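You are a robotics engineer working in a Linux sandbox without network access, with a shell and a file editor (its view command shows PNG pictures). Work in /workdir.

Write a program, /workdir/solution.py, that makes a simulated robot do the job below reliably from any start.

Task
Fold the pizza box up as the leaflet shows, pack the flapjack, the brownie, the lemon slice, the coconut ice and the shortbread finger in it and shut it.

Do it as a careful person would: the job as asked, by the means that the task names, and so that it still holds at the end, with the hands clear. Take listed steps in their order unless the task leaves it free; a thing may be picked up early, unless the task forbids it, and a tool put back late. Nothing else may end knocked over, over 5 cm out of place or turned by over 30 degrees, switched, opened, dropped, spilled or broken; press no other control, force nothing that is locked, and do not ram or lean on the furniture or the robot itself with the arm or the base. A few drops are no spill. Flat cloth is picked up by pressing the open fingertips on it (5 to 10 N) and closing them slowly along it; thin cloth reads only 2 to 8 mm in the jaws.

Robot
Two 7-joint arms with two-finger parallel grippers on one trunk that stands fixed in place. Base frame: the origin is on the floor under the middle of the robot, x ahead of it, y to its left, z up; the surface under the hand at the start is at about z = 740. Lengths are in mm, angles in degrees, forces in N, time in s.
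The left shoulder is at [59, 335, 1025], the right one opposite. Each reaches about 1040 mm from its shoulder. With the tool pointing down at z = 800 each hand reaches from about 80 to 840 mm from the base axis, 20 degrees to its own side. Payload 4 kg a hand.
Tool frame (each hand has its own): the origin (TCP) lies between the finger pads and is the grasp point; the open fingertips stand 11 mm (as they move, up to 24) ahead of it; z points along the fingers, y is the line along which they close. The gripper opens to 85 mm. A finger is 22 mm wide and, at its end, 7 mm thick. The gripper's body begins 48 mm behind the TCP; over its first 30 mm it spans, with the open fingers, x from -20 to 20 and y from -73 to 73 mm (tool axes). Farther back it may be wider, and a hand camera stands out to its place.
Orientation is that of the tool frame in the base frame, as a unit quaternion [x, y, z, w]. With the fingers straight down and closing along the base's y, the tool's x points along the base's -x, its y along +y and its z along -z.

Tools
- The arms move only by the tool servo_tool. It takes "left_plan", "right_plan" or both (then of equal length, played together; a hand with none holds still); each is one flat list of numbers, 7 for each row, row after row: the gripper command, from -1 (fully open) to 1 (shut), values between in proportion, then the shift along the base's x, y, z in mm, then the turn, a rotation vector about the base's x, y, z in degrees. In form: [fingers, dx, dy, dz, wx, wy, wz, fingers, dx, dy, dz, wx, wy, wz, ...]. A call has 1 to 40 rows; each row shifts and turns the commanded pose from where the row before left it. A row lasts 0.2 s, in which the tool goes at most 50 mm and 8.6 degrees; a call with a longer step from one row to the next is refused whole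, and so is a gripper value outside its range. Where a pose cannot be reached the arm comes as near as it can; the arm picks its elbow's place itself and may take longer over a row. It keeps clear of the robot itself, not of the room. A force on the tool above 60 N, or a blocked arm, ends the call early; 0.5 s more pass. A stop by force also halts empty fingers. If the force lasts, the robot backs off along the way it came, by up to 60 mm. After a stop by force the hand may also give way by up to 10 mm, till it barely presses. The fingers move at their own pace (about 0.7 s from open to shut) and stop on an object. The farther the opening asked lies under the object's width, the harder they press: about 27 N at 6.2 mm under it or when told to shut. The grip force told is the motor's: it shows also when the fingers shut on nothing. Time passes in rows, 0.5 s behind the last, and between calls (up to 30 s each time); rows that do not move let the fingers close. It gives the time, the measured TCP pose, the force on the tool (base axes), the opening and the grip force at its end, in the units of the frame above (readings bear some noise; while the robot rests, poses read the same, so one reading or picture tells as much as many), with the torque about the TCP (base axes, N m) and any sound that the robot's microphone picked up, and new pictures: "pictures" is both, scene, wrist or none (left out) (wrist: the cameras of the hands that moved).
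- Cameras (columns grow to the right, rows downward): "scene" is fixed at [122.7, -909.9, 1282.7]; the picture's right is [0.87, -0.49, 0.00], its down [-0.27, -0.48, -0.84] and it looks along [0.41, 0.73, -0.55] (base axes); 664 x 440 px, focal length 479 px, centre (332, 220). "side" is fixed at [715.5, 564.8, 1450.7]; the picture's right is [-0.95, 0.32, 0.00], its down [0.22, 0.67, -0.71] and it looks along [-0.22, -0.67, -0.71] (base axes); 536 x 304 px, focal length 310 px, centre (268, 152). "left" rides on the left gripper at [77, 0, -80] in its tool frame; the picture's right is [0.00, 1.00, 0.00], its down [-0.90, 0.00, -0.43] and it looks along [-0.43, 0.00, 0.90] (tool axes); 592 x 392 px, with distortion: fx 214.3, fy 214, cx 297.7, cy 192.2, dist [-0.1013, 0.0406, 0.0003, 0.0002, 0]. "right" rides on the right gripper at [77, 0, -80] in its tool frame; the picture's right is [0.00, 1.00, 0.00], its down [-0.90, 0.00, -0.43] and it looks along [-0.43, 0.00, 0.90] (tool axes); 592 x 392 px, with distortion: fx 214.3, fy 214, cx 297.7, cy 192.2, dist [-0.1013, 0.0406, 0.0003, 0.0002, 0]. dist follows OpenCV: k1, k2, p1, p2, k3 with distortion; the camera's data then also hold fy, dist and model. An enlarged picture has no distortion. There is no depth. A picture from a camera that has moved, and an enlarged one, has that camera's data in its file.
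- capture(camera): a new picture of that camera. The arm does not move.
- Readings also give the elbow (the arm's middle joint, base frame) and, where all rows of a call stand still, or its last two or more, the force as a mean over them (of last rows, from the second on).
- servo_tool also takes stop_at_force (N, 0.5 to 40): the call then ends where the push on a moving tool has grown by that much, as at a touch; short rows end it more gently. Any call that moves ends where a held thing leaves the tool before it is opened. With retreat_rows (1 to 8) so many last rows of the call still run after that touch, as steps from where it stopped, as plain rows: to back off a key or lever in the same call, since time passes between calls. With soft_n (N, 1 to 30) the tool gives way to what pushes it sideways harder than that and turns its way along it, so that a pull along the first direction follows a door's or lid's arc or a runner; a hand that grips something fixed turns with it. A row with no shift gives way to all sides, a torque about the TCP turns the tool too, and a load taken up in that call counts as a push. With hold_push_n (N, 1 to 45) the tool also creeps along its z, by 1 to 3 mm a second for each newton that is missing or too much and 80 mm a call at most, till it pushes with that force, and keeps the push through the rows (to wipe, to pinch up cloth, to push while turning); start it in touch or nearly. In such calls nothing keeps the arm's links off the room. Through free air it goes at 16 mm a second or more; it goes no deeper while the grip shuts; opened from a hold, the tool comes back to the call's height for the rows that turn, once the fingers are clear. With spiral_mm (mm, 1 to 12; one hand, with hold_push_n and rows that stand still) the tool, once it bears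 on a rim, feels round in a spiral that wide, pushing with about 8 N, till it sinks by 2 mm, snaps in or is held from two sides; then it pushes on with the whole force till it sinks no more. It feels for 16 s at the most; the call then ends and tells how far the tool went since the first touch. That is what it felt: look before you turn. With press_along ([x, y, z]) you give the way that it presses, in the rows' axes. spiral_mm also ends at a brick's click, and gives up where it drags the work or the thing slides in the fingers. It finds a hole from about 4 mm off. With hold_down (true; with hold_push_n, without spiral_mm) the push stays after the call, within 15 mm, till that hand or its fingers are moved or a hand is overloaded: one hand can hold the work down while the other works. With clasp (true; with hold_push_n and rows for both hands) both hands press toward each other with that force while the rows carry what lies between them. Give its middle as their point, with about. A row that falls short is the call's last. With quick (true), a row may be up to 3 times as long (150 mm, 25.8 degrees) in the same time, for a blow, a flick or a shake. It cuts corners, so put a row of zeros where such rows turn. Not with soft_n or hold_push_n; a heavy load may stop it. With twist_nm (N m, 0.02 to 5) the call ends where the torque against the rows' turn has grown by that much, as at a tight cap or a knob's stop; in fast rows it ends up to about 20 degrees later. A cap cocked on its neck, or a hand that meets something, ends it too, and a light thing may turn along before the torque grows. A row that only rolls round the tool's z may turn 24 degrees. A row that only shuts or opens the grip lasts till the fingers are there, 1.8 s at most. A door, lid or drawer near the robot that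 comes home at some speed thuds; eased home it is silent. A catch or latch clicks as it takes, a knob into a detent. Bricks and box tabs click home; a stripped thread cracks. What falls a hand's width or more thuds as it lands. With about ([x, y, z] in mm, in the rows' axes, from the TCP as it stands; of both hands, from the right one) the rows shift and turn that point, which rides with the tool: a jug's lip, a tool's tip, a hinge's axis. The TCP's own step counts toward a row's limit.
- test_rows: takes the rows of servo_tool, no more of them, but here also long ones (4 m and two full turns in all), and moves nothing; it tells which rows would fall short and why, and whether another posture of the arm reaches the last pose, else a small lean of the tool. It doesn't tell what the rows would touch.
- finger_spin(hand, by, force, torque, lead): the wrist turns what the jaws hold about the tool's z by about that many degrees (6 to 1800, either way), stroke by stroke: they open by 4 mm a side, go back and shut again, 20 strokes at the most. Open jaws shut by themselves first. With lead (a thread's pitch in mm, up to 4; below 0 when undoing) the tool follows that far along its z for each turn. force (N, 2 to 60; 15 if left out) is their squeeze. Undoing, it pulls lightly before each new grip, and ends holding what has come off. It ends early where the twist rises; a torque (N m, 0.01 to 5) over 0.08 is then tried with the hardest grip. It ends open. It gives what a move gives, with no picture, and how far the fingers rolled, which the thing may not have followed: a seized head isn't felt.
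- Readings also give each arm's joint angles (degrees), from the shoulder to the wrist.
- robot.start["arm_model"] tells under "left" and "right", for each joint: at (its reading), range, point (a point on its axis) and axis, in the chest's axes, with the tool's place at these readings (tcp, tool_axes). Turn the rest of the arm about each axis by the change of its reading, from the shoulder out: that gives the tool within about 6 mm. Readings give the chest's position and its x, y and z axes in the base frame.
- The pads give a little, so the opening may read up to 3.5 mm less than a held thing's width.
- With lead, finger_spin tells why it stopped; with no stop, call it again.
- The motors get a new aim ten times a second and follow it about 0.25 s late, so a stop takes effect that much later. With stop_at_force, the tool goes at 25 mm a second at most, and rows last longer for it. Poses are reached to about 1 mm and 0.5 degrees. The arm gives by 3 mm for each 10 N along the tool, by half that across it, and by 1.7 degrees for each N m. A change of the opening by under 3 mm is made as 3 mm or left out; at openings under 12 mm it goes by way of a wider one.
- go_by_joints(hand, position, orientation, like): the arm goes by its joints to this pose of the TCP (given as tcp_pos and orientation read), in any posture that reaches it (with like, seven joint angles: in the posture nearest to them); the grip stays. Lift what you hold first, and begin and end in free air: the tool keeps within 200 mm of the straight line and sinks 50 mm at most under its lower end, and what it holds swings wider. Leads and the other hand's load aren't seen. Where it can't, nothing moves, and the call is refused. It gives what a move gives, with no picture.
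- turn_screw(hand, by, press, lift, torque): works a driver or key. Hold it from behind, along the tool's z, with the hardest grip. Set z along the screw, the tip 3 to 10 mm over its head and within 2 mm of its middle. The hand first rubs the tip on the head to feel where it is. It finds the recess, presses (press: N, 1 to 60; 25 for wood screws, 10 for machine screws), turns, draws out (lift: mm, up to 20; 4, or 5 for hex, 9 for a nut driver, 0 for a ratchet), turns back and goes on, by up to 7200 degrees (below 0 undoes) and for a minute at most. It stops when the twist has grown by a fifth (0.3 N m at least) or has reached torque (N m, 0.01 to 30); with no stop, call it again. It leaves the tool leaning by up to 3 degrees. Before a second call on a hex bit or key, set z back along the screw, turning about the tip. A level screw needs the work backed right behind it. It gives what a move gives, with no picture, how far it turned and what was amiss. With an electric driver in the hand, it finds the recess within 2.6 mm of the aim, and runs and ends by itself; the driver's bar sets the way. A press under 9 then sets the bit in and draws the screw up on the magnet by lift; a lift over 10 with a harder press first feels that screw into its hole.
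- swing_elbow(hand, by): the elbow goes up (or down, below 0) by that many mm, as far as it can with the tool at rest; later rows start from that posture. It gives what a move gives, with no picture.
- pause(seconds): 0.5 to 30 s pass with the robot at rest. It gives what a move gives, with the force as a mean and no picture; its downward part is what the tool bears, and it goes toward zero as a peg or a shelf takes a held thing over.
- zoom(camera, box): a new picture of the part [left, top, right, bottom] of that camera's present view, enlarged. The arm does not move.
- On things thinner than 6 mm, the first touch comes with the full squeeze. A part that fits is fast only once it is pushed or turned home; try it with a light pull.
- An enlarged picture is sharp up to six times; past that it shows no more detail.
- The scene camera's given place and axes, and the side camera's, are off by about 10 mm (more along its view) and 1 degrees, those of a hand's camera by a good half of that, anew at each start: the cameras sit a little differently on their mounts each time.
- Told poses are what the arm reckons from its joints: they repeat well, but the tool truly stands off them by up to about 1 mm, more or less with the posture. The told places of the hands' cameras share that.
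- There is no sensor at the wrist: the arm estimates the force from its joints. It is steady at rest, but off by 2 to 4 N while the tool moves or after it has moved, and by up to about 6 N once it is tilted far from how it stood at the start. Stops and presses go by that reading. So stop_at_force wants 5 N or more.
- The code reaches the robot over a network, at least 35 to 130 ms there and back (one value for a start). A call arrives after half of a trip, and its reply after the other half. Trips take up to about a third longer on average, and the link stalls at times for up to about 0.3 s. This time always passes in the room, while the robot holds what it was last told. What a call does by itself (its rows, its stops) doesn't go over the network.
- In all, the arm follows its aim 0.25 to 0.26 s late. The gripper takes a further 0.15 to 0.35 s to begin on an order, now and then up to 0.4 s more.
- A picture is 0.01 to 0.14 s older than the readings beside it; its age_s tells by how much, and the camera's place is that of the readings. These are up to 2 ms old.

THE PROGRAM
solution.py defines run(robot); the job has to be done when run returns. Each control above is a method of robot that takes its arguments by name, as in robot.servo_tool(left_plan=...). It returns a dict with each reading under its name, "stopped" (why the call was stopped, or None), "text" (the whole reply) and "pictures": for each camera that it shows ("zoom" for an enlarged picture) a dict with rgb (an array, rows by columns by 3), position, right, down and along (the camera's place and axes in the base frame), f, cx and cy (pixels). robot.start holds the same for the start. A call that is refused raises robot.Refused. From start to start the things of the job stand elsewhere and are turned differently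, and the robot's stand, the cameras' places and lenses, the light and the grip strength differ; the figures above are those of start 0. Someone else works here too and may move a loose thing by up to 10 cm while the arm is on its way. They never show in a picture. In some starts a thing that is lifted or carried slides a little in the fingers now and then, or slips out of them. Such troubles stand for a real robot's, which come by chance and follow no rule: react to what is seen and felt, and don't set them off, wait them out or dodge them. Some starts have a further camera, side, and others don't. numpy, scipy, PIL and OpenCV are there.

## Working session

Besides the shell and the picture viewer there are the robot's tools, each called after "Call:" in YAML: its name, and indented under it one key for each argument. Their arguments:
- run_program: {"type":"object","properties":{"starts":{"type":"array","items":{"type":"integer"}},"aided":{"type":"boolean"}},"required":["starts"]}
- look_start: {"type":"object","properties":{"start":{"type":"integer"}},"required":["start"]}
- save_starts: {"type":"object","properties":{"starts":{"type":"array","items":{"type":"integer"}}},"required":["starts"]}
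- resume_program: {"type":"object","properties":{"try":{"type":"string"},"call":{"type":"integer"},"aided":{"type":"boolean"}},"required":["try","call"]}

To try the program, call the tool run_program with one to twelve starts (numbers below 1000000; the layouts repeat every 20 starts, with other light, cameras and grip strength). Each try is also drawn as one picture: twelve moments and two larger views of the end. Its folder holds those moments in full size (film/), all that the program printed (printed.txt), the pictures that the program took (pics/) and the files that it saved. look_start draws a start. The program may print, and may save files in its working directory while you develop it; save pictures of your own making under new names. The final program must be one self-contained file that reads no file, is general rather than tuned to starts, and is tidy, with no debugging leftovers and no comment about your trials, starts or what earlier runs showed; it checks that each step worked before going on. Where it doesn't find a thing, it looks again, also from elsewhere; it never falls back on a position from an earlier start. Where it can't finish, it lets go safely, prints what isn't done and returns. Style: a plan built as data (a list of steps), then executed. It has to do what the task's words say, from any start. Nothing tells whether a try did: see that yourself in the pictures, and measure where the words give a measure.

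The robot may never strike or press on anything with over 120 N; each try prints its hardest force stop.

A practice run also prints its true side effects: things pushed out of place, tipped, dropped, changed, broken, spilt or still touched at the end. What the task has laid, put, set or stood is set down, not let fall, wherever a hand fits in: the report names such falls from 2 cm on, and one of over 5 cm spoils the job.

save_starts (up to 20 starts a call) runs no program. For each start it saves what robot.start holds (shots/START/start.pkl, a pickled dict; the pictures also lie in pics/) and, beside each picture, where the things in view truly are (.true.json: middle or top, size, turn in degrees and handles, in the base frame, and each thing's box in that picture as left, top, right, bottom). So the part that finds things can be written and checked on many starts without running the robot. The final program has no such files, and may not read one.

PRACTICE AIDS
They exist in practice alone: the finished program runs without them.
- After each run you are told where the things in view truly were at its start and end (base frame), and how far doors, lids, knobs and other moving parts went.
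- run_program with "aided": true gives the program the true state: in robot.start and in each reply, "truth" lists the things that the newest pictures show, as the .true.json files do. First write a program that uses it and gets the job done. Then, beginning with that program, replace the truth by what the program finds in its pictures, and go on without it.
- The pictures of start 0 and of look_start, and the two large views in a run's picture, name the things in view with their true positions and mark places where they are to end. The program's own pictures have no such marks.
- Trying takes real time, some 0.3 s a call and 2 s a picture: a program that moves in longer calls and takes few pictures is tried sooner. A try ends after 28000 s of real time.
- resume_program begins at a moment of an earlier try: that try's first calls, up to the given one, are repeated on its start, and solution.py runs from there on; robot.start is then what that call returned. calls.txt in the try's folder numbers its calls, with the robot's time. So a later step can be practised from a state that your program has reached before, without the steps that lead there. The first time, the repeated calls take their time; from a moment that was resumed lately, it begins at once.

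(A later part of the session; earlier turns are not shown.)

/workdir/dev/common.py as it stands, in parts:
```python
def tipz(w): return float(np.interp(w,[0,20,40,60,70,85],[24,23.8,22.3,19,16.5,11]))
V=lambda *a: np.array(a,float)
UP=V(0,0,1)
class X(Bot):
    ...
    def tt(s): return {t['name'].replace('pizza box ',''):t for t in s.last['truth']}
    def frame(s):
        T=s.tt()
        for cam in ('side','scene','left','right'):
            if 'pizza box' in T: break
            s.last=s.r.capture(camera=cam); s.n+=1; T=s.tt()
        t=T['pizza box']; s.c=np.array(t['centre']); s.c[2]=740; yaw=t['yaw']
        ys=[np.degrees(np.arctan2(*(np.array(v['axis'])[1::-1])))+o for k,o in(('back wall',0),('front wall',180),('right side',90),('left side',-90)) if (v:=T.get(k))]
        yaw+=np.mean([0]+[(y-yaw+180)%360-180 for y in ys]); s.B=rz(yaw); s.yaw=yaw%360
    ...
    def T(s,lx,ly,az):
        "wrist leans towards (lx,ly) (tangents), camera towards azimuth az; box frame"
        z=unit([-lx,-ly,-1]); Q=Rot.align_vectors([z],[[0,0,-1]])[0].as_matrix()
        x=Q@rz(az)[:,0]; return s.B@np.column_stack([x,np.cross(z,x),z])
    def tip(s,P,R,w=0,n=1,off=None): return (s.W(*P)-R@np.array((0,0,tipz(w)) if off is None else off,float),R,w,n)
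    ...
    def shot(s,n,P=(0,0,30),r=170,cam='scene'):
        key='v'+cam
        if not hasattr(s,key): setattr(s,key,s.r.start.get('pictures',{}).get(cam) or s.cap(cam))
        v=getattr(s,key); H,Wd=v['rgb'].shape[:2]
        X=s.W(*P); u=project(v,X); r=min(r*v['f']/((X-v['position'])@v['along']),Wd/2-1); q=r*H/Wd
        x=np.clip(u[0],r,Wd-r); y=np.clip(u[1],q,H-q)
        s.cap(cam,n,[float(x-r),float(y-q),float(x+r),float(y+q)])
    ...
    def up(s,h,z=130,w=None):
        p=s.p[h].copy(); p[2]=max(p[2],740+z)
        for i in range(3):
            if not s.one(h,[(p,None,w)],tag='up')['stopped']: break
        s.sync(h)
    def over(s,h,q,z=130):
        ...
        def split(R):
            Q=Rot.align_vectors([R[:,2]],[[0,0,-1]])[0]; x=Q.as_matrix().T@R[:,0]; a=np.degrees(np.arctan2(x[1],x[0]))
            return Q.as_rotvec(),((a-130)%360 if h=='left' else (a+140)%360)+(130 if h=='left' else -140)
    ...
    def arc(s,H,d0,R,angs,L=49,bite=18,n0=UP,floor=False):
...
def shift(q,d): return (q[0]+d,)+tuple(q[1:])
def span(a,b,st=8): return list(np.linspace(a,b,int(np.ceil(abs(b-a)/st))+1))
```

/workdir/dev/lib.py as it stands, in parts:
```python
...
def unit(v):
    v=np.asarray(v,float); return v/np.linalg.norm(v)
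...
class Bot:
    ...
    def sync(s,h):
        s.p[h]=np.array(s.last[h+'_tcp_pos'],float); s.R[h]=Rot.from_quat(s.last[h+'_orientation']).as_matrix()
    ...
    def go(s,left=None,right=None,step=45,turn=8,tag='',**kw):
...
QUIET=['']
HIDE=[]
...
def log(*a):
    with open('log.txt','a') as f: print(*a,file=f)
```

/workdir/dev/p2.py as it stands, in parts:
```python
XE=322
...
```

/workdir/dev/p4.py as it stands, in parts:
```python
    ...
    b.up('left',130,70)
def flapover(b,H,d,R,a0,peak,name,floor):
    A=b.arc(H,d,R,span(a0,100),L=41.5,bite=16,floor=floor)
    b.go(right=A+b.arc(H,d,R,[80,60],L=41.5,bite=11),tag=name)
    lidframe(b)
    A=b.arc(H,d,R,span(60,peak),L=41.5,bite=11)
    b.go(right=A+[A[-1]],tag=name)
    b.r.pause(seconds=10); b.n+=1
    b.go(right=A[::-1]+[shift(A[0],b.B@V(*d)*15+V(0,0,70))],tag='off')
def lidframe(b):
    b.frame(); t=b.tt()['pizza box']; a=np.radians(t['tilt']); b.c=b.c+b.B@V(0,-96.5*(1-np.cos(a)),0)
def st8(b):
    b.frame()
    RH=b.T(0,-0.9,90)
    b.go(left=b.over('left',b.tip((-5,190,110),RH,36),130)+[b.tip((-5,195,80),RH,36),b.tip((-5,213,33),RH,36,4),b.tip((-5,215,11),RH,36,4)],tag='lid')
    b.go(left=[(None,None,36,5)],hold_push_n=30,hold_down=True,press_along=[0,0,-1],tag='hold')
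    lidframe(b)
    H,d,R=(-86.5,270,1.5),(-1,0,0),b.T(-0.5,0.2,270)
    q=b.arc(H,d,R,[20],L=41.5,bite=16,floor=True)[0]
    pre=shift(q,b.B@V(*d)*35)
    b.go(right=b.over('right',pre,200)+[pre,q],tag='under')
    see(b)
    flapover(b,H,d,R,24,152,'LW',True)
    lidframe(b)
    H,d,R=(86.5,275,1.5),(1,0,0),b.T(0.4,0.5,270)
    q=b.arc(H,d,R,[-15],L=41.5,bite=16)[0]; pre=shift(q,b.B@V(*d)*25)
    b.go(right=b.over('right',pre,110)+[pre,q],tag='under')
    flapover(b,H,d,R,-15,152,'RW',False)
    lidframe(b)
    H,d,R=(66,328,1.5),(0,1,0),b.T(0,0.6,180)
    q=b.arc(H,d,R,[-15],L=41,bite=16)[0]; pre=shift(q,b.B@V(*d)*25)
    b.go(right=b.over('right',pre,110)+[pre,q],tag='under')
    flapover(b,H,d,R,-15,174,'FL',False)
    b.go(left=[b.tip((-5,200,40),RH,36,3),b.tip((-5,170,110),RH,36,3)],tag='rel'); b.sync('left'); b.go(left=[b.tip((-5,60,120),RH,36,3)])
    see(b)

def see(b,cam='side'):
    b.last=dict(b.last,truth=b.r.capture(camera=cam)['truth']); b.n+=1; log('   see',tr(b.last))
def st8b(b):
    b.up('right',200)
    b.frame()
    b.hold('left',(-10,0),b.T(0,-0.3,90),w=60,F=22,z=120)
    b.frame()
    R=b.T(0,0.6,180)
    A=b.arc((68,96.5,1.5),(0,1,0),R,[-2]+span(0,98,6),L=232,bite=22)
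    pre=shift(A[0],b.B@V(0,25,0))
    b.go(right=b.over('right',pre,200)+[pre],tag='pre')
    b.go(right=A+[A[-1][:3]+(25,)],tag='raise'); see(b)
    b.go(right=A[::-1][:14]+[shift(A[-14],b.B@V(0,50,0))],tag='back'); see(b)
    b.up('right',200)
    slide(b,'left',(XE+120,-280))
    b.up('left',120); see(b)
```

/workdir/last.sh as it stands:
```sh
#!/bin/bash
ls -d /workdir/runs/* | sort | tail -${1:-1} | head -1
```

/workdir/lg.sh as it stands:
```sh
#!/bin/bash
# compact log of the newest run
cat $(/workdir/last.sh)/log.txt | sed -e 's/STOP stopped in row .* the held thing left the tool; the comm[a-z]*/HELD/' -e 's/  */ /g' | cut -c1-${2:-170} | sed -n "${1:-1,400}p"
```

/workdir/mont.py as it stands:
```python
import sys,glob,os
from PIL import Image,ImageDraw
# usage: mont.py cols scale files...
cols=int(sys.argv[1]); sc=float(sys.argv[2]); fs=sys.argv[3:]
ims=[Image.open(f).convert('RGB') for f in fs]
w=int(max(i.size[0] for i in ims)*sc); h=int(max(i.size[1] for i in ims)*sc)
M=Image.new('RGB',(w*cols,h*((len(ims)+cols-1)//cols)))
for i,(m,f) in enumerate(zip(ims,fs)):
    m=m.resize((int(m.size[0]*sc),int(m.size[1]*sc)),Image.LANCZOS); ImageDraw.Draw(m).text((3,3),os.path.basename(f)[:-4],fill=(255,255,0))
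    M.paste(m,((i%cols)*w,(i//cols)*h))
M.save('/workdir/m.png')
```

Call:
resume_program:
  try: "027_start12"
  call: 73
  aided: true

```text
start 12: the program ran to its end; ended at 393 s after 89 calls; force stops 0; side effects: wj box lid is still touched; picture: runs/030_start12/film.png
truly, at the start (base frame, mm): pizza box middle [480.0, -235.0, 741.0], turned 178.0 degrees; flapjack middle [657.0, 53.0, 749.0], turned 13.0 degrees; pizza box inside top [480.0, -237.0, 743.0], turned 178.0 degrees; brownie middle [453.0, 40.0, 750.0], turned 95.0 degrees; lemon slice middle [566.0, 110.0, 750.0], turned -98.0 degrees; coconut ice middle [386.0, 58.0, 750.0], turned -154.0 degrees; shortbread finger middle [538.0, 38.0, 748.0], turned -163.0 degrees; pizza box back wall middle [476.0, -356.0, 741.0], turned to -0.0 degrees (shut 90.0, open 0.0); pizza box right side middle [364.0, -232.0, 741.0], turned to 0.0 degrees (shut 90.0, open 0.0); pizza box right back ear middle [361.0, -352.0, 741.0], turned to 0.0 degrees (shut 90.0, open 0.0); pizza box left side middle [595.0, -239.0, 741.0], turned to 0.0 degrees (shut 90.0, open 0.0); pizza box left back ear middle [591.0, -359.0, 741.0], turned to 0.0 degrees (shut 90.0, open 0.0); pizza box lid middle [472.0, -471.0, 741.0], turned to 0.0 degrees (shut 90.0, open 0.0); pizza box front wall middle [483.0, -115.0, 741.0], turned to -0.0 degrees (shut 90.0, open 0.0); pizza box right lid wing middle [366.0, -471.0, 741.0], turned to 0.0 degrees (shut 90.0, open 0.0); pizza box right front ear middle [368.0, -109.0, 741.0], turned to -0.0 degrees (shut 90.0, open 0.0)
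truly, at the end (base frame, mm): pizza box middle [440.0, -277.0, 742.0], turned 176.0 degrees; flapjack middle [657.0, 53.0, 749.0], turned 13.0 degrees; pizza box inside top [440.0, -278.0, 743.0], turned 176.0 degrees; brownie middle [453.0, 40.0, 750.0], turned 95.0 degrees; lemon slice middle [566.0, 110.0, 750.0], turned -98.0 degrees; coconut ice middle [386.0, 58.0, 750.0], turned -154.0 degrees; shortbread finger middle [538.0, 38.0, 748.0], turned -163.0 degrees; pizza box lid flap middle [445.0, -207.0, 845.0], turned to 102.7 degrees (shut 90.0, open 0.0); pizza box lid middle [438.0, -294.0, 827.0], turned to 70.9 degrees (shut 90.0, open 0.0); pizza box wall top middle [447.0, -183.0, 790.0], turned to 81.9 degrees (shut 90.0, open 0.0); pizza box front wall middle [447.0, -180.0, 766.0], turned to 89.5 degrees (shut 90.0, open 0.0); pizza box inner wall middle [447.0, -187.0, 767.0], turned to 97.1 degrees (shut 90.0, open 0.0); pizza box right lid wing middle [352.0, -276.0, 811.0], turned to 87.7 degrees (shut 90.0, open 0.0); pizza box left lid wing middle [527.0, -290.0, 811.0], turned to 87.9 degrees (shut 90.0, open 0.0); pizza box left front ear middle [509.0, -188.0, 766.0], turned to 89.6 degrees (shut 90.0, open 0.0); pizza box right side middle [348.0, -270.0, 766.0], turned to 89.9 degrees (shut 90.0, open 0.0)
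truly, parts that move: pizza box back wall turns from 90 (shut) to 0 (open) degrees: -0 at the start, -0 to 90.8 on the way, 35 at the end; pizza box right side turns from 90 (shut) to 0 (open) degrees: 0 at the start, 0 to 89.9 on the way, 89.9 at the end; pizza box right back ear turns from 90 (shut) to 0 (open) degrees: 0 at the start, 0 to 164.7 on the way, 96.8 at the end; pizza box left side turns from 90 (shut) to 0 (open) degrees: 0 at the start, 0 to 90.2 on the way, 88.8 at the end; pizza box left back ear turns from 90 (shut) to 0 (open) degrees: 0 at the start, 0 to 165.5 on the way, 97.3 at the end; pizza box lid turns from 90 (shut) to 0 (open) degrees: 0 at the start, -1.6 to 91.6 on the way, 70.9 at the end; pizza box front wall turns from 90 (shut) to 0 (open) degrees: -0 at the start, -0 to 90.6 on the way, 89.5 at the end; pizza box right lid wing turns from 90 (shut) to 0 (open) degrees: 0 at the start, 0 to 146.7 on the way, 87.7 at the end
```

```bash
cd /workdir; ./lg.sh | grep -v -e ' [LR]W r' -e 'FL r' -e 'off r' | awk '/see/{print "   ",$0;next}{print $1,$2,$3,$4,$5,$6,$7,$8,$9,($0~/heard|STOP/?$0:"")}'; d=$(./last.sh); python3 mont.py 4 0.6 $(ls $d/pics/*side.png $d/pics/*zoom.png | sort | tail -12)
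```

```text
[5] hold l e=5.3/1 F=[-1.3 1.7 8.5] w=66 box 
[12] ear r e=0.6/0 F=[ 0.6 -0.3 -0.5] w=0 
[15] ear r e=0.2/0 F=[-1.2 0.9 -0.1] w=0 box 
[17] pre r e=1.1/0 F=[-1.3 -0.1 0.1] w=0 box 
[18] raise r e=0.8/0 F=[-0.8 0.9 -0.6] w=0 box 
     see box 363,-280,741/-180/0 LID=10
[20] back r e=1.0/0 F=[-1.1 0.1 0.3] w=0 box 
     see box 363,-280,741/-180/0 RB=98
[24] lid l e=1.3/0 F=[1.1 1.4 0.4] w=36 box 
[25] hold l e=5.0/1 F=[ 5.7 -7. 25.8] w=28 
     see box 364,-292,782/-180/25 BW=25 LB=97 LW=23 RB=97
(held-thing stop)        
[43] rel l e=0.8/0 F=[0.7 3.4 1.2] w=35 box 
     see box 363,-277,741/-179/0 BW=26 LB=97 FL=103 RB=97 RW=87
[48] hold l e=4.0/1 F=[ 3.1 -4.7 20.9] w=62 
[49] pre r e=0.7/0 F=[-0.3 0.4 -0.6] w=0 box 
[51] raise r e=0.7/0 F=[-1.5 1.6 -0.6] w=0 box 
     see box 363,-278,741/-179/0 BW=91 FL=103 RW=87
[53] back r e=0.6/0 F=[-1.8 0.2 -1.2] w=0 box 
     see box 363,-279,741/-179/0 BW=39 LB=97 RB=97
     see box 440,-276,741/176/0 BW=35 LB=97 FL=103
MARK 61        
[63] hold l e=6.7/0 F=[ 2.7 0.4 11.9] w=0 
[64] pre r e=0.6/0 F=[-1.1 0.8 -0.1] w=0 box 
[65] raise r e=0.6/0 F=[-1.3 0.4 -0.4] w=0 box 
     see box 440,-277,741/176/0 LW=88 LID=6 FL=103 RW=87
[67] shut 130 r e=0.7/0 F=[-1.8 0.8 -0.5] w=0 
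     see box 440,-277,742/176/0 LW=88 LID=39 FL=103 RW=87
[69] shut 150 r e=1.0/0 F=[-1.5 0.3 0.9] w=0 
     see box 440,-277,741/176/0 LW=88 LID=59 FL=103 RW=88
[71] shut 161 r e=0.8/0 F=[0.1 0.9 0.3] w=0 
     see box 440,-277,741/176/0 LW=88 LID=70 FL=103 RW=88
[75] shut 165 r e=1.0/0 F=[-1.4 -0. -0.7] w=0 
     see box 440,-277,741/176/0 LW=88 LID=74 FL=103 RW=88
[77] shut 169 r e=1.2/0 F=[-1.7 0.9 0.6] w=0 
     see box 440,-277,741/176/0 LW=88 LID=78 FL=103 RW=88
[80] shut 173 r e=1.2/0 F=[-0.2 1. 1.3] w=0 
     see box 440,-277,741/176/0 LW=88 LID=82 FL=103 RW=88
[82] away l e=6.5/1 F=[ 2.4 -0.1 2.6] w=0 
[83] shut r e=0.6/0 F=[-1.3 -0.4 0.5] w=0 box 
[84] press r e=6.6/0 F=[-1. -0.5 9. ] w=0 
     see box 440,-277,742/176/0 LW=88 LID=71 FL=103 RW=88
```

View /workdir/m.png

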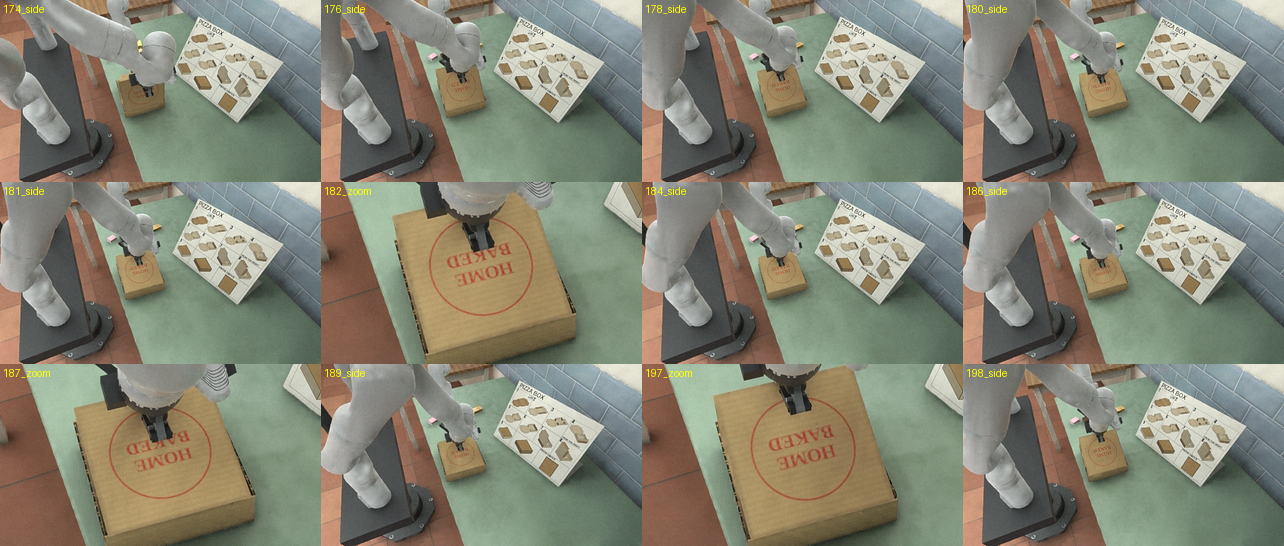

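```bash
cd /workdir
tail -8 runs/030_start12/calls.txt
cat > dev/r.py <<'E'
HIDE+='LF RF FW IW WT'.split(); QUIET+=['t','d']
def run(robot):
    try: main(robot)
    except SystemError as e: log(e)
def main(robot):
    b=X(robot)
    b.go(right=[(None,None,0,10)],hold_push_n=35,press_along=[0,0,-1],hold_down=True,tag='press'); see(b); see(b,'scene')
    r=robot.pause(seconds=25); log(r['text'][-200:] if 'heard' in r['text'] else '')
    for dz in (12,8,15,40,60):
        b.go(right=[(b.p['right']+[0,0,dz],None,0,4)],tag='rel'); see(b)
    see(b,'scene')
E
./mk.sh dev/lib.py dev/common.py dev/p2.py dev/p3.py dev/p4.py dev/p5.py dev/r.py
```

```text
155 383.3 s servo_tool
156 384.5 s servo_tool
157 386.6 s servo_tool
158 387.8 s servo_tool
159 391.3 s pause
160 392.3 s servo_tool
161 392.4 s zoom
162 392.6 s capture
```

Call:
resume_program:
  try: "030_start12"
  call: 157
  aided: true

```text
start 12: the program ran to its end; ended at 422 s after 15 calls; force stops 0; side effects: wj box flap is still touched; picture: runs/031_start12/film.png
truly, at the start (base frame, mm): pizza box middle [480.0, -235.0, 741.0], turned 178.0 degrees; flapjack middle [657.0, 53.0, 749.0], turned 13.0 degrees; pizza box inside top [480.0, -237.0, 743.0], turned 178.0 degrees; brownie middle [453.0, 40.0, 750.0], turned 95.0 degrees; lemon slice middle [566.0, 110.0, 750.0], turned -98.0 degrees; coconut ice middle [386.0, 58.0, 750.0], turned -154.0 degrees; shortbread finger middle [538.0, 38.0, 748.0], turned -163.0 degrees; pizza box back wall middle [476.0, -356.0, 741.0], turned to -0.0 degrees (shut 90.0, open 0.0); pizza box right side middle [364.0, -232.0, 741.0], turned to 0.0 degrees (shut 90.0, open 0.0); pizza box right back ear middle [361.0, -352.0, 741.0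], turned to 0.0 degrees (shut 90.0, open 0.0); pizza box left side middle [595.0, -239.0, 741.0], turned to 0.0 degrees (shut 90.0, open 0.0); pizza box left back ear middle [591.0, -359.0, 741.0], turned to 0.0 degrees (shut 90.0, open 0.0); pizza box lid middle [472.0, -471.0, 741.0], turned to 0.0 degrees (shut 90.0, open 0.0); pizza box front wall middle [483.0, -115.0, 741.0], turned to -0.0 degrees (shut 90.0, open 0.0); pizza box right lid wing middle [366.0, -471.0, 741.0], turned to 0.0 degrees (shut 90.0, open 0.0); pizza box right front ear middle [368.0, -109.0, 741.0], turned to -0.0 degrees (shut 90.0, open 0.0)
truly, at the end (base frame, mm): pizza box middle [440.0, -277.0, 741.0], turned 176.0 degrees; flapjack middle [657.0, 53.0, 749.0], turned 13.0 degrees; pizza box inside top [440.0, -279.0, 743.0], turned 176.0 degrees; brownie middle [453.0, 40.0, 750.0], turned 95.0 degrees; lemon slice middle [566.0, 110.0, 750.0], turned -98.0 degrees; coconut ice middle [386.0, 58.0, 750.0], turned -154.0 degrees; shortbread finger middle [538.0, 38.0, 748.0], turned -163.0 degrees; pizza box wall top middle [447.0, -184.0, 790.0], turned to 81.9 degrees (shut 90.0, open 0.0); pizza box lid flap middle [439.0, -285.0, 925.0], turned to 102.7 degrees (shut 90.0, open 0.0); pizza box front wall middle [448.0, -181.0, 766.0], turned to 89.5 degrees (shut 90.0, open 0.0); pizza box inner wall middle [447.0, -188.0, 767.0], turned to 97.1 degrees (shut 90.0, open 0.0); pizza box left front ear middle [509.0, -189.0, 766.0], turned to 89.6 degrees (shut 90.0, open 0.0); pizza box lid middle [435.0, -347.0, 862.0], turned to 59.4 degrees (shut 90.0, open 0.0); pizza box right lid wing middle [348.0, -322.0, 855.0], turned to 87.4 degrees (shut 90.0, open 0.0); pizza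 box left lid wing middle [523.0, -336.0, 855.0], turned to 87.9 degrees (shut 90.0, open 0.0); pizza box right side middle [349.0, -270.0, 766.0], turned to 89.8 degrees (shut 90.0, open 0.0)
truly, parts that move: pizza box back wall turns from 90 (shut) to 0 (open) degrees: -0 at the start, -0 to 90.8 on the way, 35 at the end; pizza box right side turns from 90 (shut) to 0 (open) degrees: 0 at the start, 0 to 89.9 on the way, 89.8 at the end; pizza box right back ear turns from 90 (shut) to 0 (open) degrees: 0 at the start, 0 to 164.7 on the way, 96.8 at the end; pizza box left side turns from 90 (shut) to 0 (open) degrees: 0 at the start, 0 to 90.2 on the way, 89.7 at the end; pizza box left back ear turns from 90 (shut) to 0 (open) degrees: 0 at the start, 0 to 165.5 on the way, 97.3 at the end; pizza box lid turns from 90 (shut) to 0 (open) degrees: 0 at the start, -1.6 to 91.6 on the way, 59.4 at the end; pizza box front wall turns from 90 (shut) to 0 (open) degrees: -0 at the start, -0 to 90.6 on the way, 89.5 at the end; pizza box right lid wing turns from 90 (shut) to 0 (open) degrees: 0 at the start, 0 to 146.7 on the way, 87.4 at the end
```

```bash
cd /workdir; ./lg.sh
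```

```text
[1] press r e=0.2/0 F=[ 1.5 1.1 34.8] w=0 box 440,-277,741/176/0 LW=88 LID=92 FL=103 RW=88 RS=90
 see box 440,-277,741/176/0 LW=88 LID=92 FL=103 RW=88 RS=90
 see box 440,-277,741/176/0 LW=88 LS=90 LID=92 RW=88 RS=90

[4] rel r e=11.4/1 F=[-2.4 -0.3 5.3] w=0 box 440,-277,741/176/0 LW=88 LS=90 LID=92 RW=88 RS=90
 see box 440,-277,741/176/0 LW=88 LS=90 LID=92 RW=88 RS=90
[6] rel r e=12.6/1 F=[-1.1 -0.4 -0.5] w=0 box 440,-277,741/176/0 LW=88 LS=90 LID=90 RW=88 RS=90
 see box 440,-277,741/176/0 LW=88 LS=90 LID=90 RW=88 RS=90
[8] rel r e=12.4/1 F=[-0.6 0.1 -0.5] w=0 box 440,-277,741/176/0 LW=88 LS=90 LID=87 RW=88 RS=90
 see box 440,-277,741/176/0 LW=88 LS=90 LID=87 RW=88 RS=90
[10] rel r e=12.4/1 F=[-0.7 1.1 -0.8] w=0 box 440,-277,741/176/0 LW=88 LS=90 LID=76 RW=88 RS=90
 see box 440,-277,741/176/0 LW=88 LS=90 LID=76 RW=88 RS=90
[12] rel r e=12.3/1 F=[-1.5 1. -0.8] w=0 box 440,-277,741/176/0 LW=88 LS=90 LID=59 RW=87 RS=90
 see box 440,-277,741/176/0 LW=88 LS=90 LID=59 RW=87 RS=90
 see box 440,-277,741/176/0 LW=88 LID=59 FL=103 RW=87 RS=90
```

```bash
cd /workdir
python3 - <<'E'
import json,glob
S={}
for s in range(20):
    for f in glob.glob(f'/workdir/shots/{s}/pics/*.true.json'):
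        d=json.load(open(f))
        for t in (d if isinstance(d,list) else d.get('things',d.get('truth',[]))):
            if not t['name'].startswith('pizza box '): S.setdefault(t['name'],set()).add(tuple(t['size'])+(t.get('centre',[0,0,0])[2],))
            if s==0 and t['name'] in('flapjack',): x=t
for k,v in S.items(): print(k,v)
print(x)
E
sed -n '94,100p' runs/030_start12/calls.txt; grep -n -B1 -A1 'hold l' runs/030_start12/log.txt | cut -c1-100 | sed -n 4,8p
```

```text
pizza box {(183.0, 193.0, 3.0, 741.0)}
flapjack {(62.0, 34.0, 19.0, 749.0)}
brownie {(44.0, 44.0, 21.0, 750.0)}
lemon slice {(58.0, 34.0, 21.0, 750.0)}
coconut ice {(44.0, 36.0, 20.0, 750.0)}
shortbread finger {(66.0, 28.0, 17.0, 748.0)}
box leaflet {(420.0, 193.0, 265.0, 873.0)}
{'name': 'flapjack', 'centre': [649.0, 249.0, 749.0], 'size': [62.0, 34.0, 19.0], 'yaw': 63.0, 'tilt': 0, 'foot_top_z': [740.0, 759.0], 'box': [298, 212, 336, 243]}
94 243.4 s capture
95 245.3 s servo_tool
96 247.2 s servo_tool
97 251.8 s servo_tool
98 254.0 s servo_tool
99 258.2 s servo_tool
100 258.3 s capture
11-[24] lid l e=1.3/0 F=[1.1 1.4 0.4] w=36   box 363,-287,779/-180/23 BW=25 LB=98 LW=17 LID=-2 RB=97
12:[25] hold l e=5.0/1 F=[ 5.7 -7.  25.8] w=28   box 364,-292,782/-180/25 BW=25 LB=97 LW=17 RB=97
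13-   see box 364,-292,782/-180/25 BW=25 LB=97 LW=23 RB=97
--
25-   see box 363,-277,741/-179/0 BW=26 LB=97 FL=103 RB=97 RW=87
```

```bash
cd /workdir; python3 - <<'E'
s=open('/workdir/dev/p4.py').read()
s=s.replace("""def flapover(b,H,d,R,a0,peak,name,floor):
""","""def flapover(b,H,d,R,a0,peak,name,floor):
    if peak<125:
        A=b.arc(H,d,R,span(a0,peak),L=41.5,bite=14,floor=floor)
        b.go(right=A+[A[-1][:3]+(5,)],tag=name)
        b.go(right=b.arc(H,d,R,[90,70,50],L=41.5,bite=11)+[shift(b.arc(H,d,R,[50],L=41.5,bite=11)[0],b.B@V(*d)*15+V(0,0,70))],tag='off'); return
""").replace("24,152,'LW'","24,110,'LW'").replace("-15,152,'RW'","-15,110,'RW'").replace("(XE+120,-280)","(XE+112,-200)")
open('/workdir/dev/p4.py','w').write(s)
E
cat > dev/p6.py <<'E'
SLOT={'shortbread finger':(38,3,180,20),'brownie':(38,53,90,20),'flapjack':(-36,42,90,20),'coconut ice':(38,-47,90,10),'lemon slice':(-36,-34,90,10)}
def grasp(az,lean):
    a=np.radians(az); x=V(np.cos(a),np.sin(a),0); l=np.radians(lean)
    z=-UP*np.cos(l)+x*np.sin(l); x=x*np.cos(l)+UP*np.sin(l); return np.column_stack([x,np.cross(z,x),z])
def pack(b):
    see(b,'scene'); C={k:b.tt()[k] for k in SLOT}; b.frame()
    for k,(sx,sy,saz,lean) in SLOT.items():
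        t=C[k]; L,w0,Hh=t['size']; c=V(*t['centre'][:2],740)
        az=min((t['yaw']+i*(90 if k=='brownie' else 180) for i in range(4)),key=lambda a:abs((a-290+180)%360-180))
        R=grasp(az,lean); lo=11*np.sin(np.radians(lean))
        at=lambda c,R,z,w,n=1:(c+UP*z-R[:,2]*(tipz(w0)-7/np.cos(np.radians(lean))*0)-R[:,0]*0,R,w,n)
        back=lambda R:unit(V(R[0,2],R[1,2],0))*7*np.tan(np.radians(lean))
        g=at(c+back(R),R,2.5+lo,w0+16,2)
        b.go(left=b.over('left',g,110)+[shift(g,UP*30),g],tag='down')
        for dw in (1,0,-1,-2,-3):
            r=b.go(left=[(None,None,w0+5,1)],tag='t')
            r=b.go(left=[(None,None,w0+dw,1),(None,None,w0+dw,3)],tag='t'); log(k,dw,r['left_width'],r['left_grasp_force'])
            if r['left_grasp_force']>3: break
        r=b.go(left=[(b.p['left']+UP*85,None)],tag='t'); log(' lifted',r['left_width'],r['left_grasp_force'],b.tt().get(k,{}).get('centre'))
        R2=b.B@grasp(saz,lean); g=at(b.W(sx,sy,0)+back(R2),R2,3+2.5+lo+0.7,None,3)
        r=b.go(left=b.over('left',g,110)+[shift(g,UP*20),g],tag='place'); log(' placed',r['left_width'],r['left_grasp_force'])
        b.go(left=[(None,None,w0+8,1),(None,None,w0+8,2),(b.p['left']+UP*90,None)],tag='t')
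    see(b); log({k:(b.B.T@(V(*t['centre'])-b.c),t['yaw'],t['tilt']) for k,t in b.tt().items() if k in SLOT})
def vblock(b,sx,ang,xb,depth=23,w=34,s=135):
    "jaws astride the wing crease; ang = BW+LID angle"
    a=np.radians(ang); Ls=V(0,np.cos(a),np.sin(a)); Nn=V(0,np.sin(a),-np.cos(a)); bw=np.radians(min(ang-8,90))
    H=V(0,96.5+49.5*np.cos(bw),1.5+49.5*np.sin(bw)) if ang<98 else V(0,96.5,51)
    u=unit(V(sx,0,0)*24-Nn*23.5); m=unit(V(sx,0,0)*23.5+Nn*24)
    want=V(sx*0.15,-0.15 if sx<0 else -0.45,1); al=max(m@want/np.hypot(m@want,Ls@want),0.38); d=al*m+np.sqrt(1-al*al)*Ls
    x=np.cross(d,u); x*=np.sign(x@m); R=b.B@np.column_stack([x,np.cross(-d,x),-d])
    Bp=H+Ls*s+V(sx*xb,0,0)-Nn*(depth-1.5)
    return b.tip(Bp-u*w/2+x*11,R,w)
def close2(b):
    b.frame()
    RL=b.T(0,-0.6,90)
    b.go(left=b.over('left',b.tip((0,-99,70),RL),120)+[b.tip((0,-99,70),RL),b.tip((0,-97,56),RL,0,2)],tag='tohold')
    b.go(left=[(None,None,0,5)],hold_push_n=12,hold_down=True,press_along=[0,0,-1],tag='hold')
    b.frame()
    R=b.T(0,0.7,180)
    A=b.arc((0,96.5,1.5),(0,1,0),R,[8]+span(14,90,6),L=232,bite=25,floor=True)+b.arc((0,96.5,50.5),(0,1,0),R,span(96,118,6),L=182,bite=25)
    pre=shift(A[0],b.B@V(0,45,0))
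    b.go(right=b.over('right',pre,200)+[pre],tag='pre')
    b.go(right=A+[A[-1][:3]+(40,)],tag='raise'); see(b)
    b.go(right=A[::-1][:13]+[shift(A[-13],b.B@V(0,30,60))],tag='back'); see(b); see(b,'scene')
    b.up('left',130)
    log('MARK',b.n)
def close3(b):
    b.frame()
    W=lambda ang,xb:dict(left=[vblock(b,1,ang,xb)],right=[vblock(b,-1,ang,xb)])
    q=W(55,112)
    b.go(right=b.over('right',q['right'][0],320)+q['right'],tag='pre')
    b.go(left=b.over('left',q['left'][0],320)+q['left'],tag='pre')
    for seq in ([(a,104) for a in span(62,90,7)],[(95,98),(100,92),(105,86),(110,85)],[(a,85) for a in (117,124,131)],[(138,85),(145,85),(152,85)],[(156,100),(163,104),(170,104)],[(176,104),(181,104)]):
        b.go(left=[vblock(b,1,*v) for v in seq],right=[vblock(b,-1,*v) for v in seq],tag='sweep %d'%seq[-1][0]); see(b)
    b.go(left=[(b.p['left']+UP*80,None)],right=[(b.p['right']+UP*80,None)],tag='away'); b.r.pause(seconds=10); see(b); see(b,'scene')
E
cat > dev/r.py <<'E'
HIDE+='LF RF FW IW WT LS RS LB RB'.split(); QUIET+=['t','d','u']
def run(robot):
    try: main(robot)
    except SystemError as e: log(e)
def main(robot):
    b=X(robot); b.w['left']=36; st8c(b); st8b(b); log('MARK',b.n); pack(b); log('MARK',b.n); close2(b); close3(b)
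E
python3 - <<'E'
s=open('/workdir/dev/p4.py').read()
s=s.replace("""tag='hold')
    lidframe(b)
    H,d,R=(-86.5""","""tag='hold')
    st8c(b)
def st8c(b):
    RH=b.T(0,-0.9,90)
    lidframe(b)
    H,d,R=(-86.5""")
open('/workdir/dev/p4.py','w').write(s)
E
./mk.sh dev/lib.py dev/common.py dev/p2.py dev/p3.py dev/p4.py dev/p5.py dev/p6.py dev/r.py
```

```text
(no output)
```

Call:
resume_program:
  try: "030_start12"
  call: 98
  aided: true

```text
start 12: the program ran to its end; ended at 494 s after 116 calls; force stops 0; side effects: none; picture: runs/032_start12/film.png
truly, at the start (base frame, mm): pizza box middle [480.0, -235.0, 741.0], turned 178.0 degrees; flapjack middle [657.0, 53.0, 749.0], turned 13.0 degrees; pizza box inside top [480.0, -237.0, 743.0], turned 178.0 degrees; brownie middle [453.0, 40.0, 750.0], turned 95.0 degrees; lemon slice middle [566.0, 110.0, 750.0], turned -98.0 degrees; coconut ice middle [386.0, 58.0, 750.0], turned -154.0 degrees; shortbread finger middle [538.0, 38.0, 748.0], turned -163.0 degrees; pizza box back wall middle [476.0, -356.0, 741.0], turned to -0.0 degrees (shut 90.0, open 0.0); pizza box right side middle [364.0, -232.0, 741.0], turned to 0.0 degrees (shut 90.0, open 0.0); pizza box right back ear middle [361.0, -352.0, 741.0], turned to 0.0 degrees (shut 90.0, open 0.0); pizza box left side middle [595.0, -239.0, 741.0], turned to 0.0 degrees (shut 90.0, open 0.0); pizza box left back ear middle [591.0, -359.0, 741.0], turned to 0.0 degrees (shut 90.0, open 0.0); pizza box lid middle [472.0, -471.0, 741.0], turned to 0.0 degrees (shut 90.0, open 0.0); pizza box front wall middle [483.0, -115.0, 741.0], turned to -0.0 degrees (shut 90.0, open 0.0); pizza box right lid wing middle [366.0, -471.0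, 741.0], turned to 0.0 degrees (shut 90.0, open 0.0); pizza box right front ear middle [368.0, -109.0, 741.0], turned to -0.0 degrees (shut 90.0, open 0.0)
truly, at the end (base frame, mm): pizza box middle [431.0, -201.0, 741.0], turned 178.0 degrees; flapjack middle [466.0, -242.0, 752.0], turned -92.0 degrees; pizza box inside top [431.0, -203.0, 743.0], turned 178.0 degrees; brownie middle [393.0, -252.0, 753.0], turned 88.0 degrees; lemon slice middle [469.0, -168.0, 753.0], turned -92.0 degrees; coconut ice middle [394.0, -150.0, 753.0], turned -92.0 degrees; shortbread finger middle [394.0, -202.0, 751.0], turned 179.0 degrees; pizza box left lid wing middle [525.0, -406.0, 837.0], turned to 50.2 degrees (shut 90.0, open 0.0); pizza box lid flap middle [424.0, -465.0, 894.0], turned to 103.0 degrees (shut 90.0, open 0.0); pizza box lid middle [426.0, -410.0, 824.0], turned to 9.1 degrees (shut 90.0, open 0.0); pizza box left back ear middle [493.0, -293.0, 765.0], turned to 97.3 degrees (shut 90.0, open 0.0); pizza box back wall middle [428.0, -318.0, 754.0], turned to 30.3 degrees (shut 90.0, open 0.0); pizza box right lid wing middle [328.0, -400.0, 838.0], turned to 54.0 degrees (shut 90.0, open 0.0); pizza box right back ear middle [364.0, -289.0, 766.0], turned to 96.8 degrees (shut 90.0, open 0.0); pizza box left side middle [523.0, -203.0, 766.0], turned to 90.1 degrees (shut 90.0, open 0.0); box leaflet middle [810.0, -354.0, 873.0], turned -73.0 degrees
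truly, parts that move: pizza box back wall turns from 90 (shut) to 0 (open) degrees: -0 at the start, -0 to 90.8 on the way, 30.3 at the end; pizza box right side turns from 90 (shut) to 0 (open) degrees: 0 at the start, 0 to 89.9 on the way, 89.9 at the end; pizza box right back ear turns from 90 (shut) to 0 (open) degrees: 0 at the start, 0 to 164.7 on the way, 96.8 at the end; pizza box left side turns from 90 (shut) to 0 (open) degrees: 0 at the start, 0 to 90.2 on the way, 90.1 at the end; pizza box left back ear turns from 90 (shut) to 0 (open) degrees: 0 at the start, 0 to 165.5 on the way, 97.3 at the end; pizza box lid turns from 90 (shut) to 0 (open) degrees: 0 at the start, -2 to 26.6 on the way, 9.1 at the end; pizza box front wall turns from 90 (shut) to 0 (open) degrees: -0 at the start, -0 to 90.6 on the way, 89.5 at the end; pizza box right lid wing turns from 90 (shut) to 0 (open) degrees: 0 at the start, 0 to 105.2 on the way, 54 at the end
```

```bash
cd /workdir; ./lg.sh 1,200 330
```

```text
 see box 364,-292,782/-180/25 BW=25 LW=17
[3] LW r e=6.2/0 F=[-2.6 5. 11. ] w=0 box 364,-292,782/-180/25 BW=25 LW=103
[4] off r e=1.0/0 F=[-1.4 0.2 -1.9] w=0 box 364,-292,782/-180/25 BW=25 LW=53
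[6] RW r e=1.7/0 F=[ 4.7 1.1 -1.2] w=0 box 363,-293,782/-179/25 BW=25 LW=53 RW=105
[7] off r e=1.0/0 F=[ 0.7 -0.9 -0.7] w=0 box 363,-293,782/-179/25 BW=25 LW=53 RW=54
[9] FL r e=0.7/0 F=[-1.9 1.4 0.4] w=0 box 363,-293,782/-179/25 BW=25 LW=53 FL=66 RW=54
[10] FL r e=1.1/0 F=[-0.6 2.9 1.9] w=0 box 363,-293,782/-179/25 BW=25 LW=53 FL=172 RW=54
[12] off r e=0.5/0 F=[-1.6 0.4 0.1] w=0 box 363,-293,782/-179/25 BW=25 LW=53 FL=103 RW=54
 (held-thing stop)
[14] rel l e=0.7/0 F=[1.1 2.2 1.7] w=35 box 362,-271,741/-179/0 BW=24 LW=53 LID=-2 FL=103 RW=54
 see box 362,-271,741/-179/0 BW=24 FL=103 RW=54
[19] hold l e=3.9/1 F=[ 2.6 -3.7 20.1] w=62 box 362,-272,741/-179/0 BW=24
[20] pre r e=1.2/0 F=[-1.1 0.2 -1. ] w=0 box 362,-272,741/-179/0 BW=24
[22] raise r e=1.4/0 F=[-1.6 1. -0.8] w=0 box 362,-272,741/-179/0 BW=91 FL=103 RW=54
 see box 362,-272,741/-179/0 BW=91 FL=103 RW=54
[24] back r e=0.8/0 F=[-1.3 0.2 -0.3] w=0 box 362,-272,741/-179/0 BW=38
 see box 362,-272,741/-179/0 BW=38
 see box 432,-202,741/178/0 BW=34
MARK 32
 see box 432,-202,741/178/0 BW=34
shortbread finger 1 29.1 0.0
shortbread finger 0 27.9 0.2
shortbread finger -1 27.6 0.9
shortbread finger -2 25.7 2.7
shortbread finger -3 24.8 3.9
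 lifted 24.8 4.4 [538.0, 38.0, 834.0]
[46] place l e=0.7/0 F=[-0.4 0.3 0.9] w=25 box 432,-202,741/178/0 BW=34
 placed 24.8 4.2
brownie 1 45.6 0.1
brownie 0 44.3 0.1
brownie -1 44.0 0.6
brownie -2 41.9 1.3
brownie -3 41.5 1.7
 lifted 41.5 1.5 [453.0, 40.0, 835.0]
[60] place l e=1.3/0 F=[0.4 1.5 1.7] w=42 box 432,-202,741/178/0 BW=34
 placed 41.5 1.5
flapjack 1 35.6 0.2
flapjack 0 34.4 0.0
flapjack -1 33.5 1.2
flapjack -2 31.9 1.9
flapjack -3 31.6 2.9
 lifted 31.6 2.2 [657.0, 55.0, 834.0]
[74] place l e=1.8/0 F=[1.5 0.9 1.7] w=32 box 432,-202,741/178/0 BW=34
 placed 31.6 2.2
coconut ice 1 37.5 0.1
coconut ice 0 36.3 0.1
coconut ice -1 35.6 1.0
coconut ice -2 34.1 0.3
coconut ice -3 33.5 1.5
 lifted 33.5 1.7 [385.0, 60.0, 834.0]
[88] place l e=2.9/0 F=[0.5 0. 2. ] w=34 HELD box 432,-202,741/178/0 BW=34
 placed 33.5 1.5
lemon slice 1 35.3 0.1
lemon slice 0 34.4 0.1
lemon slice -1 33.5 0.6
lemon slice -2 31.3 2.7
lemon slice -3 31.6 2.5
 lifted 31.6 2.2 [566.0, 110.0, 836.0]
[102] place l e=0.7/0 F=[-0.4 1.4 1.7] w=32 box 432,-202,741/178/0 BW=34
 placed 31.6 1.7
 see box 432,-202,741/178/0 BW=34
{'flapjack': (array([-35.6, 39.6, 12. ]), -92.0, 0), 'brownie': (array([37. , 52.5, 13. ]), 88.0, 0), 'lemon slice': (array([-36.7, -33.5, 13. ]), -92.0, 0), 'coconut ice': (array([ 39. , -49.5, 13. ]), -92.0, 0), 'shortbread finger': (array([37.9, 2.5, 11. ]), 178.0, 0)}
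MARK 104
[106] hold l e=6.8/0 F=[ 2.6 -0.7 11.2] w=0 box 432,-202,741/178/0 FL=103
[107] pre r e=0.6/0 F=[-1.6 0.6 0.6] w=0 box 432,-202,741/178/0 LW=53 LID=-2 FL=103
[109] raise r e=0.3/0 F=[-1.1 1.3 -0.5] w=0 box 432,-202,741/178/0 LW=53 LID=27 FL=103 RW=54
 see box 432,-202,741/178/0 LW=53 LID=27 FL=103 RW=54
[111] back r e=1.5/0 F=[-1.5 0.4 -0.1] w=0 box 432,-202,741/178/0 LW=53 LID=11 FL=103
 see box 432,-202,741/178/0 LW=53 LID=11 FL=103
 see box 432,-202,741/178/0 LW=53 LID=11 FL=103
MARK 114
[115] pre r e=1.8/0 F=[-3.4 1.5 -0.2] w=34 box 431,-201,741/178/0 LW=50 LID=9 FL=103
[116] pre l e=253.5/55 F=[-2. 0.4 0.7] w=34 ['left hand out of reach, approached as far as the arm can: row 12 (row 12: the arm is stretched; short by 22.0 '] box 431,-201,741/178/0 BW=30 LW=50 LID=9 FL=103 RW=54
SHORT None time_s: 493.5
left_tcp_pos: [380.7, -234.7, 1060.3]
left_orientation: [-0.543, 0.836, -0.007, 0.076]
short
```

```bash
cd /workdir
python3 - <<'E'
s=open('/workdir/dev/p6.py').read()
s=s[:s.index('def vblock')]+'''def vblock(b,sx,ang,xa,xb,depth,s=135,off=0):
    "jaws astride the wing crease; ang = BW+LID angle"
    a=np.radians(ang); Ls=V(0,np.cos(a),np.sin(a)); Nn=V(0,np.sin(a),-np.cos(a)); H=V(0,96.5,51)+Ls*s+Nn*off
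    A=H+V(sx*xa,0,0)+Nn*1.5; Bp=H+V(sx*xb,0,0)-Nn*depth
    u=unit(Bp-A); w=np.linalg.norm(Bp-A); m=np.cross(u,Ls); m*=np.sign(m@Nn)
    want=V(sx*0.15,-0.15 if sx<0 else -0.45,1); al=max(m@want/np.hypot(m@want,Ls@want),0.42); d=al*m+np.sqrt(1-al*al)*Ls
    x=np.cross(d,u); x*=np.sign(x@m); R=b.B@np.column_stack([x,np.cross(-d,x),-d])
    return b.tip((A+Bp)/2+x*11,R,w,2)
def close2(b):
    b.frame()
    RL=b.T(0,-0.6,90)
    b.go(left=b.over('left',b.tip((0,-99,70),RL),120)+[b.tip((0,-99,70),RL),b.tip((0,-97,56),RL,0,2)],tag='tohold')
    b.go(left=[(None,None,0,5)],hold_push_n=12,hold_down=True,press_along=[0,0,-1],tag='hold')
    b.frame()
    R=b.T(0,0.7,180)
    A=b.arc((-60,96.5,1.5),(0,1,0),R,[8]+span(14,90,6),L=232,bite=25,floor=True)+b.arc((-60,96.5,50.5),(0,1,0),R,span(96,116,6),L=182,bite=35)
    pre=shift(A[0],b.B@V(0,45,0))
    b.go(right=b.over('right',pre,200)+[pre],tag='pre')
    b.go(right=A,tag='raise')
    b.go(right=[vblock(b,-1,116,68,104,12)],tag='morph'); b.r.pause(seconds=4); b.n+=1; see(b)
    log('MARK',b.n)
    close3(b)
def close3(b):
    b.go(left=[(b.p['left']+b.B@V(0,-20,45),None)],tag='leave'); b.sync('left'); see(b)
    q=vblock(b,1,116,68,104,12,off=35)
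    b.go(left=[b.tip((120,-130,150),b.T(0.2,-0.5,60)),shift(q,b.B@V(70,-30,20)),q,vblock(b,1,116,68,104,12)],tag='join'); see(b); b.shot('c1',P=(0,30,100),r=230,cam='side')
    for seq in ([(117,66,96,18),(118,63,89,21),(120,60,84,22)],[(a,60,84,22) for a in (126,132,138)],[(144,60,84,22),(150,60,84,22)],[(154,66,100,14),(162,66,102,14),(170,66,102,14)],[(176,66,102,14),(182,66,102,14)]):
        b.go(left=[vblock(b,1,*v) for v in seq],right=[vblock(b,-1,*v) for v in seq],tag='sweep %d'%seq[-1][0]); see(b)
        if seq[-1][0] in(120,150): b.shot('c%d'%seq[-1][0],P=(0,30,100),r=230,cam='side')
    b.go(left=[(b.p['left']+UP*80,None)],right=[(b.p['right']+UP*80,None)],tag='away'); see(b); b.r.pause(seconds=20); see(b); see(b,'scene'); b.shot('c9',P=(0,30,100),r=230,cam='side')
'''
open('/workdir/dev/p6.py','w').write(s)
E
cat > dev/r.py <<'E'
HIDE+='LF RF FW IW WT LS RS LB RB'.split(); QUIET+=['t','d','u']
def run(robot):
    try: main(robot)
    except SystemError as e: log(e)
def main(robot):
    b=X(robot); close2(b)
E
./mk.sh dev/lib.py dev/common.py dev/p2.py dev/p3.py dev/p4.py dev/p5.py dev/p6.py dev/r.py; sed -n '200,203p' runs/032_start12/calls.txt
```

```text
200 459.3 s servo_tool
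201 461.2 s servo_tool
202 461.3 s capture
203 463.1 s servo_tool
```

Call:
resume_program:
  try: "032_start12"
  call: 202
  aided: true

```text
start 12: the program ran to its end; ended at 517 s after 30 calls; force stops 0; side effects: none; picture: runs/033_start12/film.png
truly, at the start (base frame, mm): pizza box middle [480.0, -235.0, 741.0], turned 178.0 degrees; flapjack middle [657.0, 53.0, 749.0], turned 13.0 degrees; pizza box inside top [480.0, -237.0, 743.0], turned 178.0 degrees; brownie middle [453.0, 40.0, 750.0], turned 95.0 degrees; lemon slice middle [566.0, 110.0, 750.0], turned -98.0 degrees; coconut ice middle [386.0, 58.0, 750.0], turned -154.0 degrees; shortbread finger middle [538.0, 38.0, 748.0], turned -163.0 degrees; pizza box back wall middle [476.0, -356.0, 741.0], turned to -0.0 degrees (shut 90.0, open 0.0); pizza box right side middle [364.0, -232.0, 741.0], turned to 0.0 degrees (shut 90.0, open 0.0); pizza box right back ear middle [361.0, -352.0, 741.0], turned to 0.0 degrees (shut 90.0, open 0.0); pizza box left side middle [595.0, -239.0, 741.0], turned to 0.0 degrees (shut 90.0, open 0.0); pizza box left back ear middle [591.0, -359.0, 741.0], turned to 0.0 degrees (shut 90.0, open 0.0); pizza box lid middle [472.0, -471.0, 741.0], turned to 0.0 degrees (shut 90.0, open 0.0); pizza box front wall middle [483.0, -115.0, 741.0], turned to -0.0 degrees (shut 90.0, open 0.0); pizza box right lid wing middle [366.0, -471.0, 741.0], turned to 0.0 degrees (shut 90.0, open 0.0); pizza box right front ear middle [368.0, -109.0, 741.0], turned to -0.0 degrees (shut 90.0, open 0.0)
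truly, at the end (base frame, mm): pizza box middle [431.0, -202.0, 741.0], turned 177.0 degrees; flapjack middle [465.0, -243.0, 752.0], turned -93.0 degrees; pizza box inside top [431.0, -203.0, 743.0], turned 177.0 degrees; brownie middle [391.0, -252.0, 753.0], turned 87.0 degrees; lemon slice middle [470.0, -170.0, 753.0], turned -93.0 degrees; coconut ice middle [395.0, -151.0, 753.0], turned -93.0 degrees; shortbread finger middle [394.0, -201.0, 751.0], turned 177.0 degrees; pizza box left lid wing middle [519.0, -208.0, 769.0], turned to 87.8 degrees (shut 90.0, open 0.0); pizza box right lid wing middle [343.0, -198.0, 769.0], turned to 87.8 degrees (shut 90.0, open 0.0); pizza box left side middle [523.0, -207.0, 766.0], turned to 89.8 degrees (shut 90.0, open 0.0); pizza box right side middle [340.0, -197.0, 766.0], turned to 89.8 degrees (shut 90.0, open 0.0); pizza box right front ear middle [374.0, -105.0, 766.0], turned to 89.6 degrees (shut 90.0, open 0.0); pizza box left front ear middle [498.0, -112.0, 766.0], turned to 89.6 degrees (shut 90.0, open 0.0); pizza box lid middle [431.0, -206.0, 788.0], turned to 90.0 degrees (shut 90.0, open 0.0); pizza box wall top middle [436.0, -108.0, 790.0], turned to 81.8 degrees (shut 90.0, open 0.0); pizza box inner wall middle [436.0, -112.0, 767.0], turned to 97.2 degrees (shut 90.0, open 0.0)
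truly, parts that move: pizza box back wall turns from 90 (shut) to 0 (open) degrees: -0 at the start, -0 to 90.8 on the way, 90.8 at the end; pizza box right side turns from 90 (shut) to 0 (open) degrees: 0 at the start, 0 to 145.1 on the way, 89.8 at the end; pizza box right back ear turns from 90 (shut) to 0 (open) degrees: 0 at the start, -25.1 to 164.7 on the way, 96.8 at the end; pizza box left side turns from 90 (shut) to 0 (open) degrees: 0 at the start, 0 to 146.6 on the way, 89.8 at the end; pizza box left back ear turns from 90 (shut) to 0 (open) degrees: 0 at the start, -27.9 to 165.5 on the way, 97.3 at the end; pizza box lid turns from 90 (shut) to 0 (open) degrees: 0 at the start, -2 to 90 on the way, 90 at the end; pizza box front wall turns from 90 (shut) to 0 (open) degrees: -0 at the start, -0 to 92.6 on the way, 89.5 at the end; pizza box right lid wing turns from 90 (shut) to 0 (open) degrees: 0 at the start, 0 to 105.2 on the way, 87.8 at the end
```

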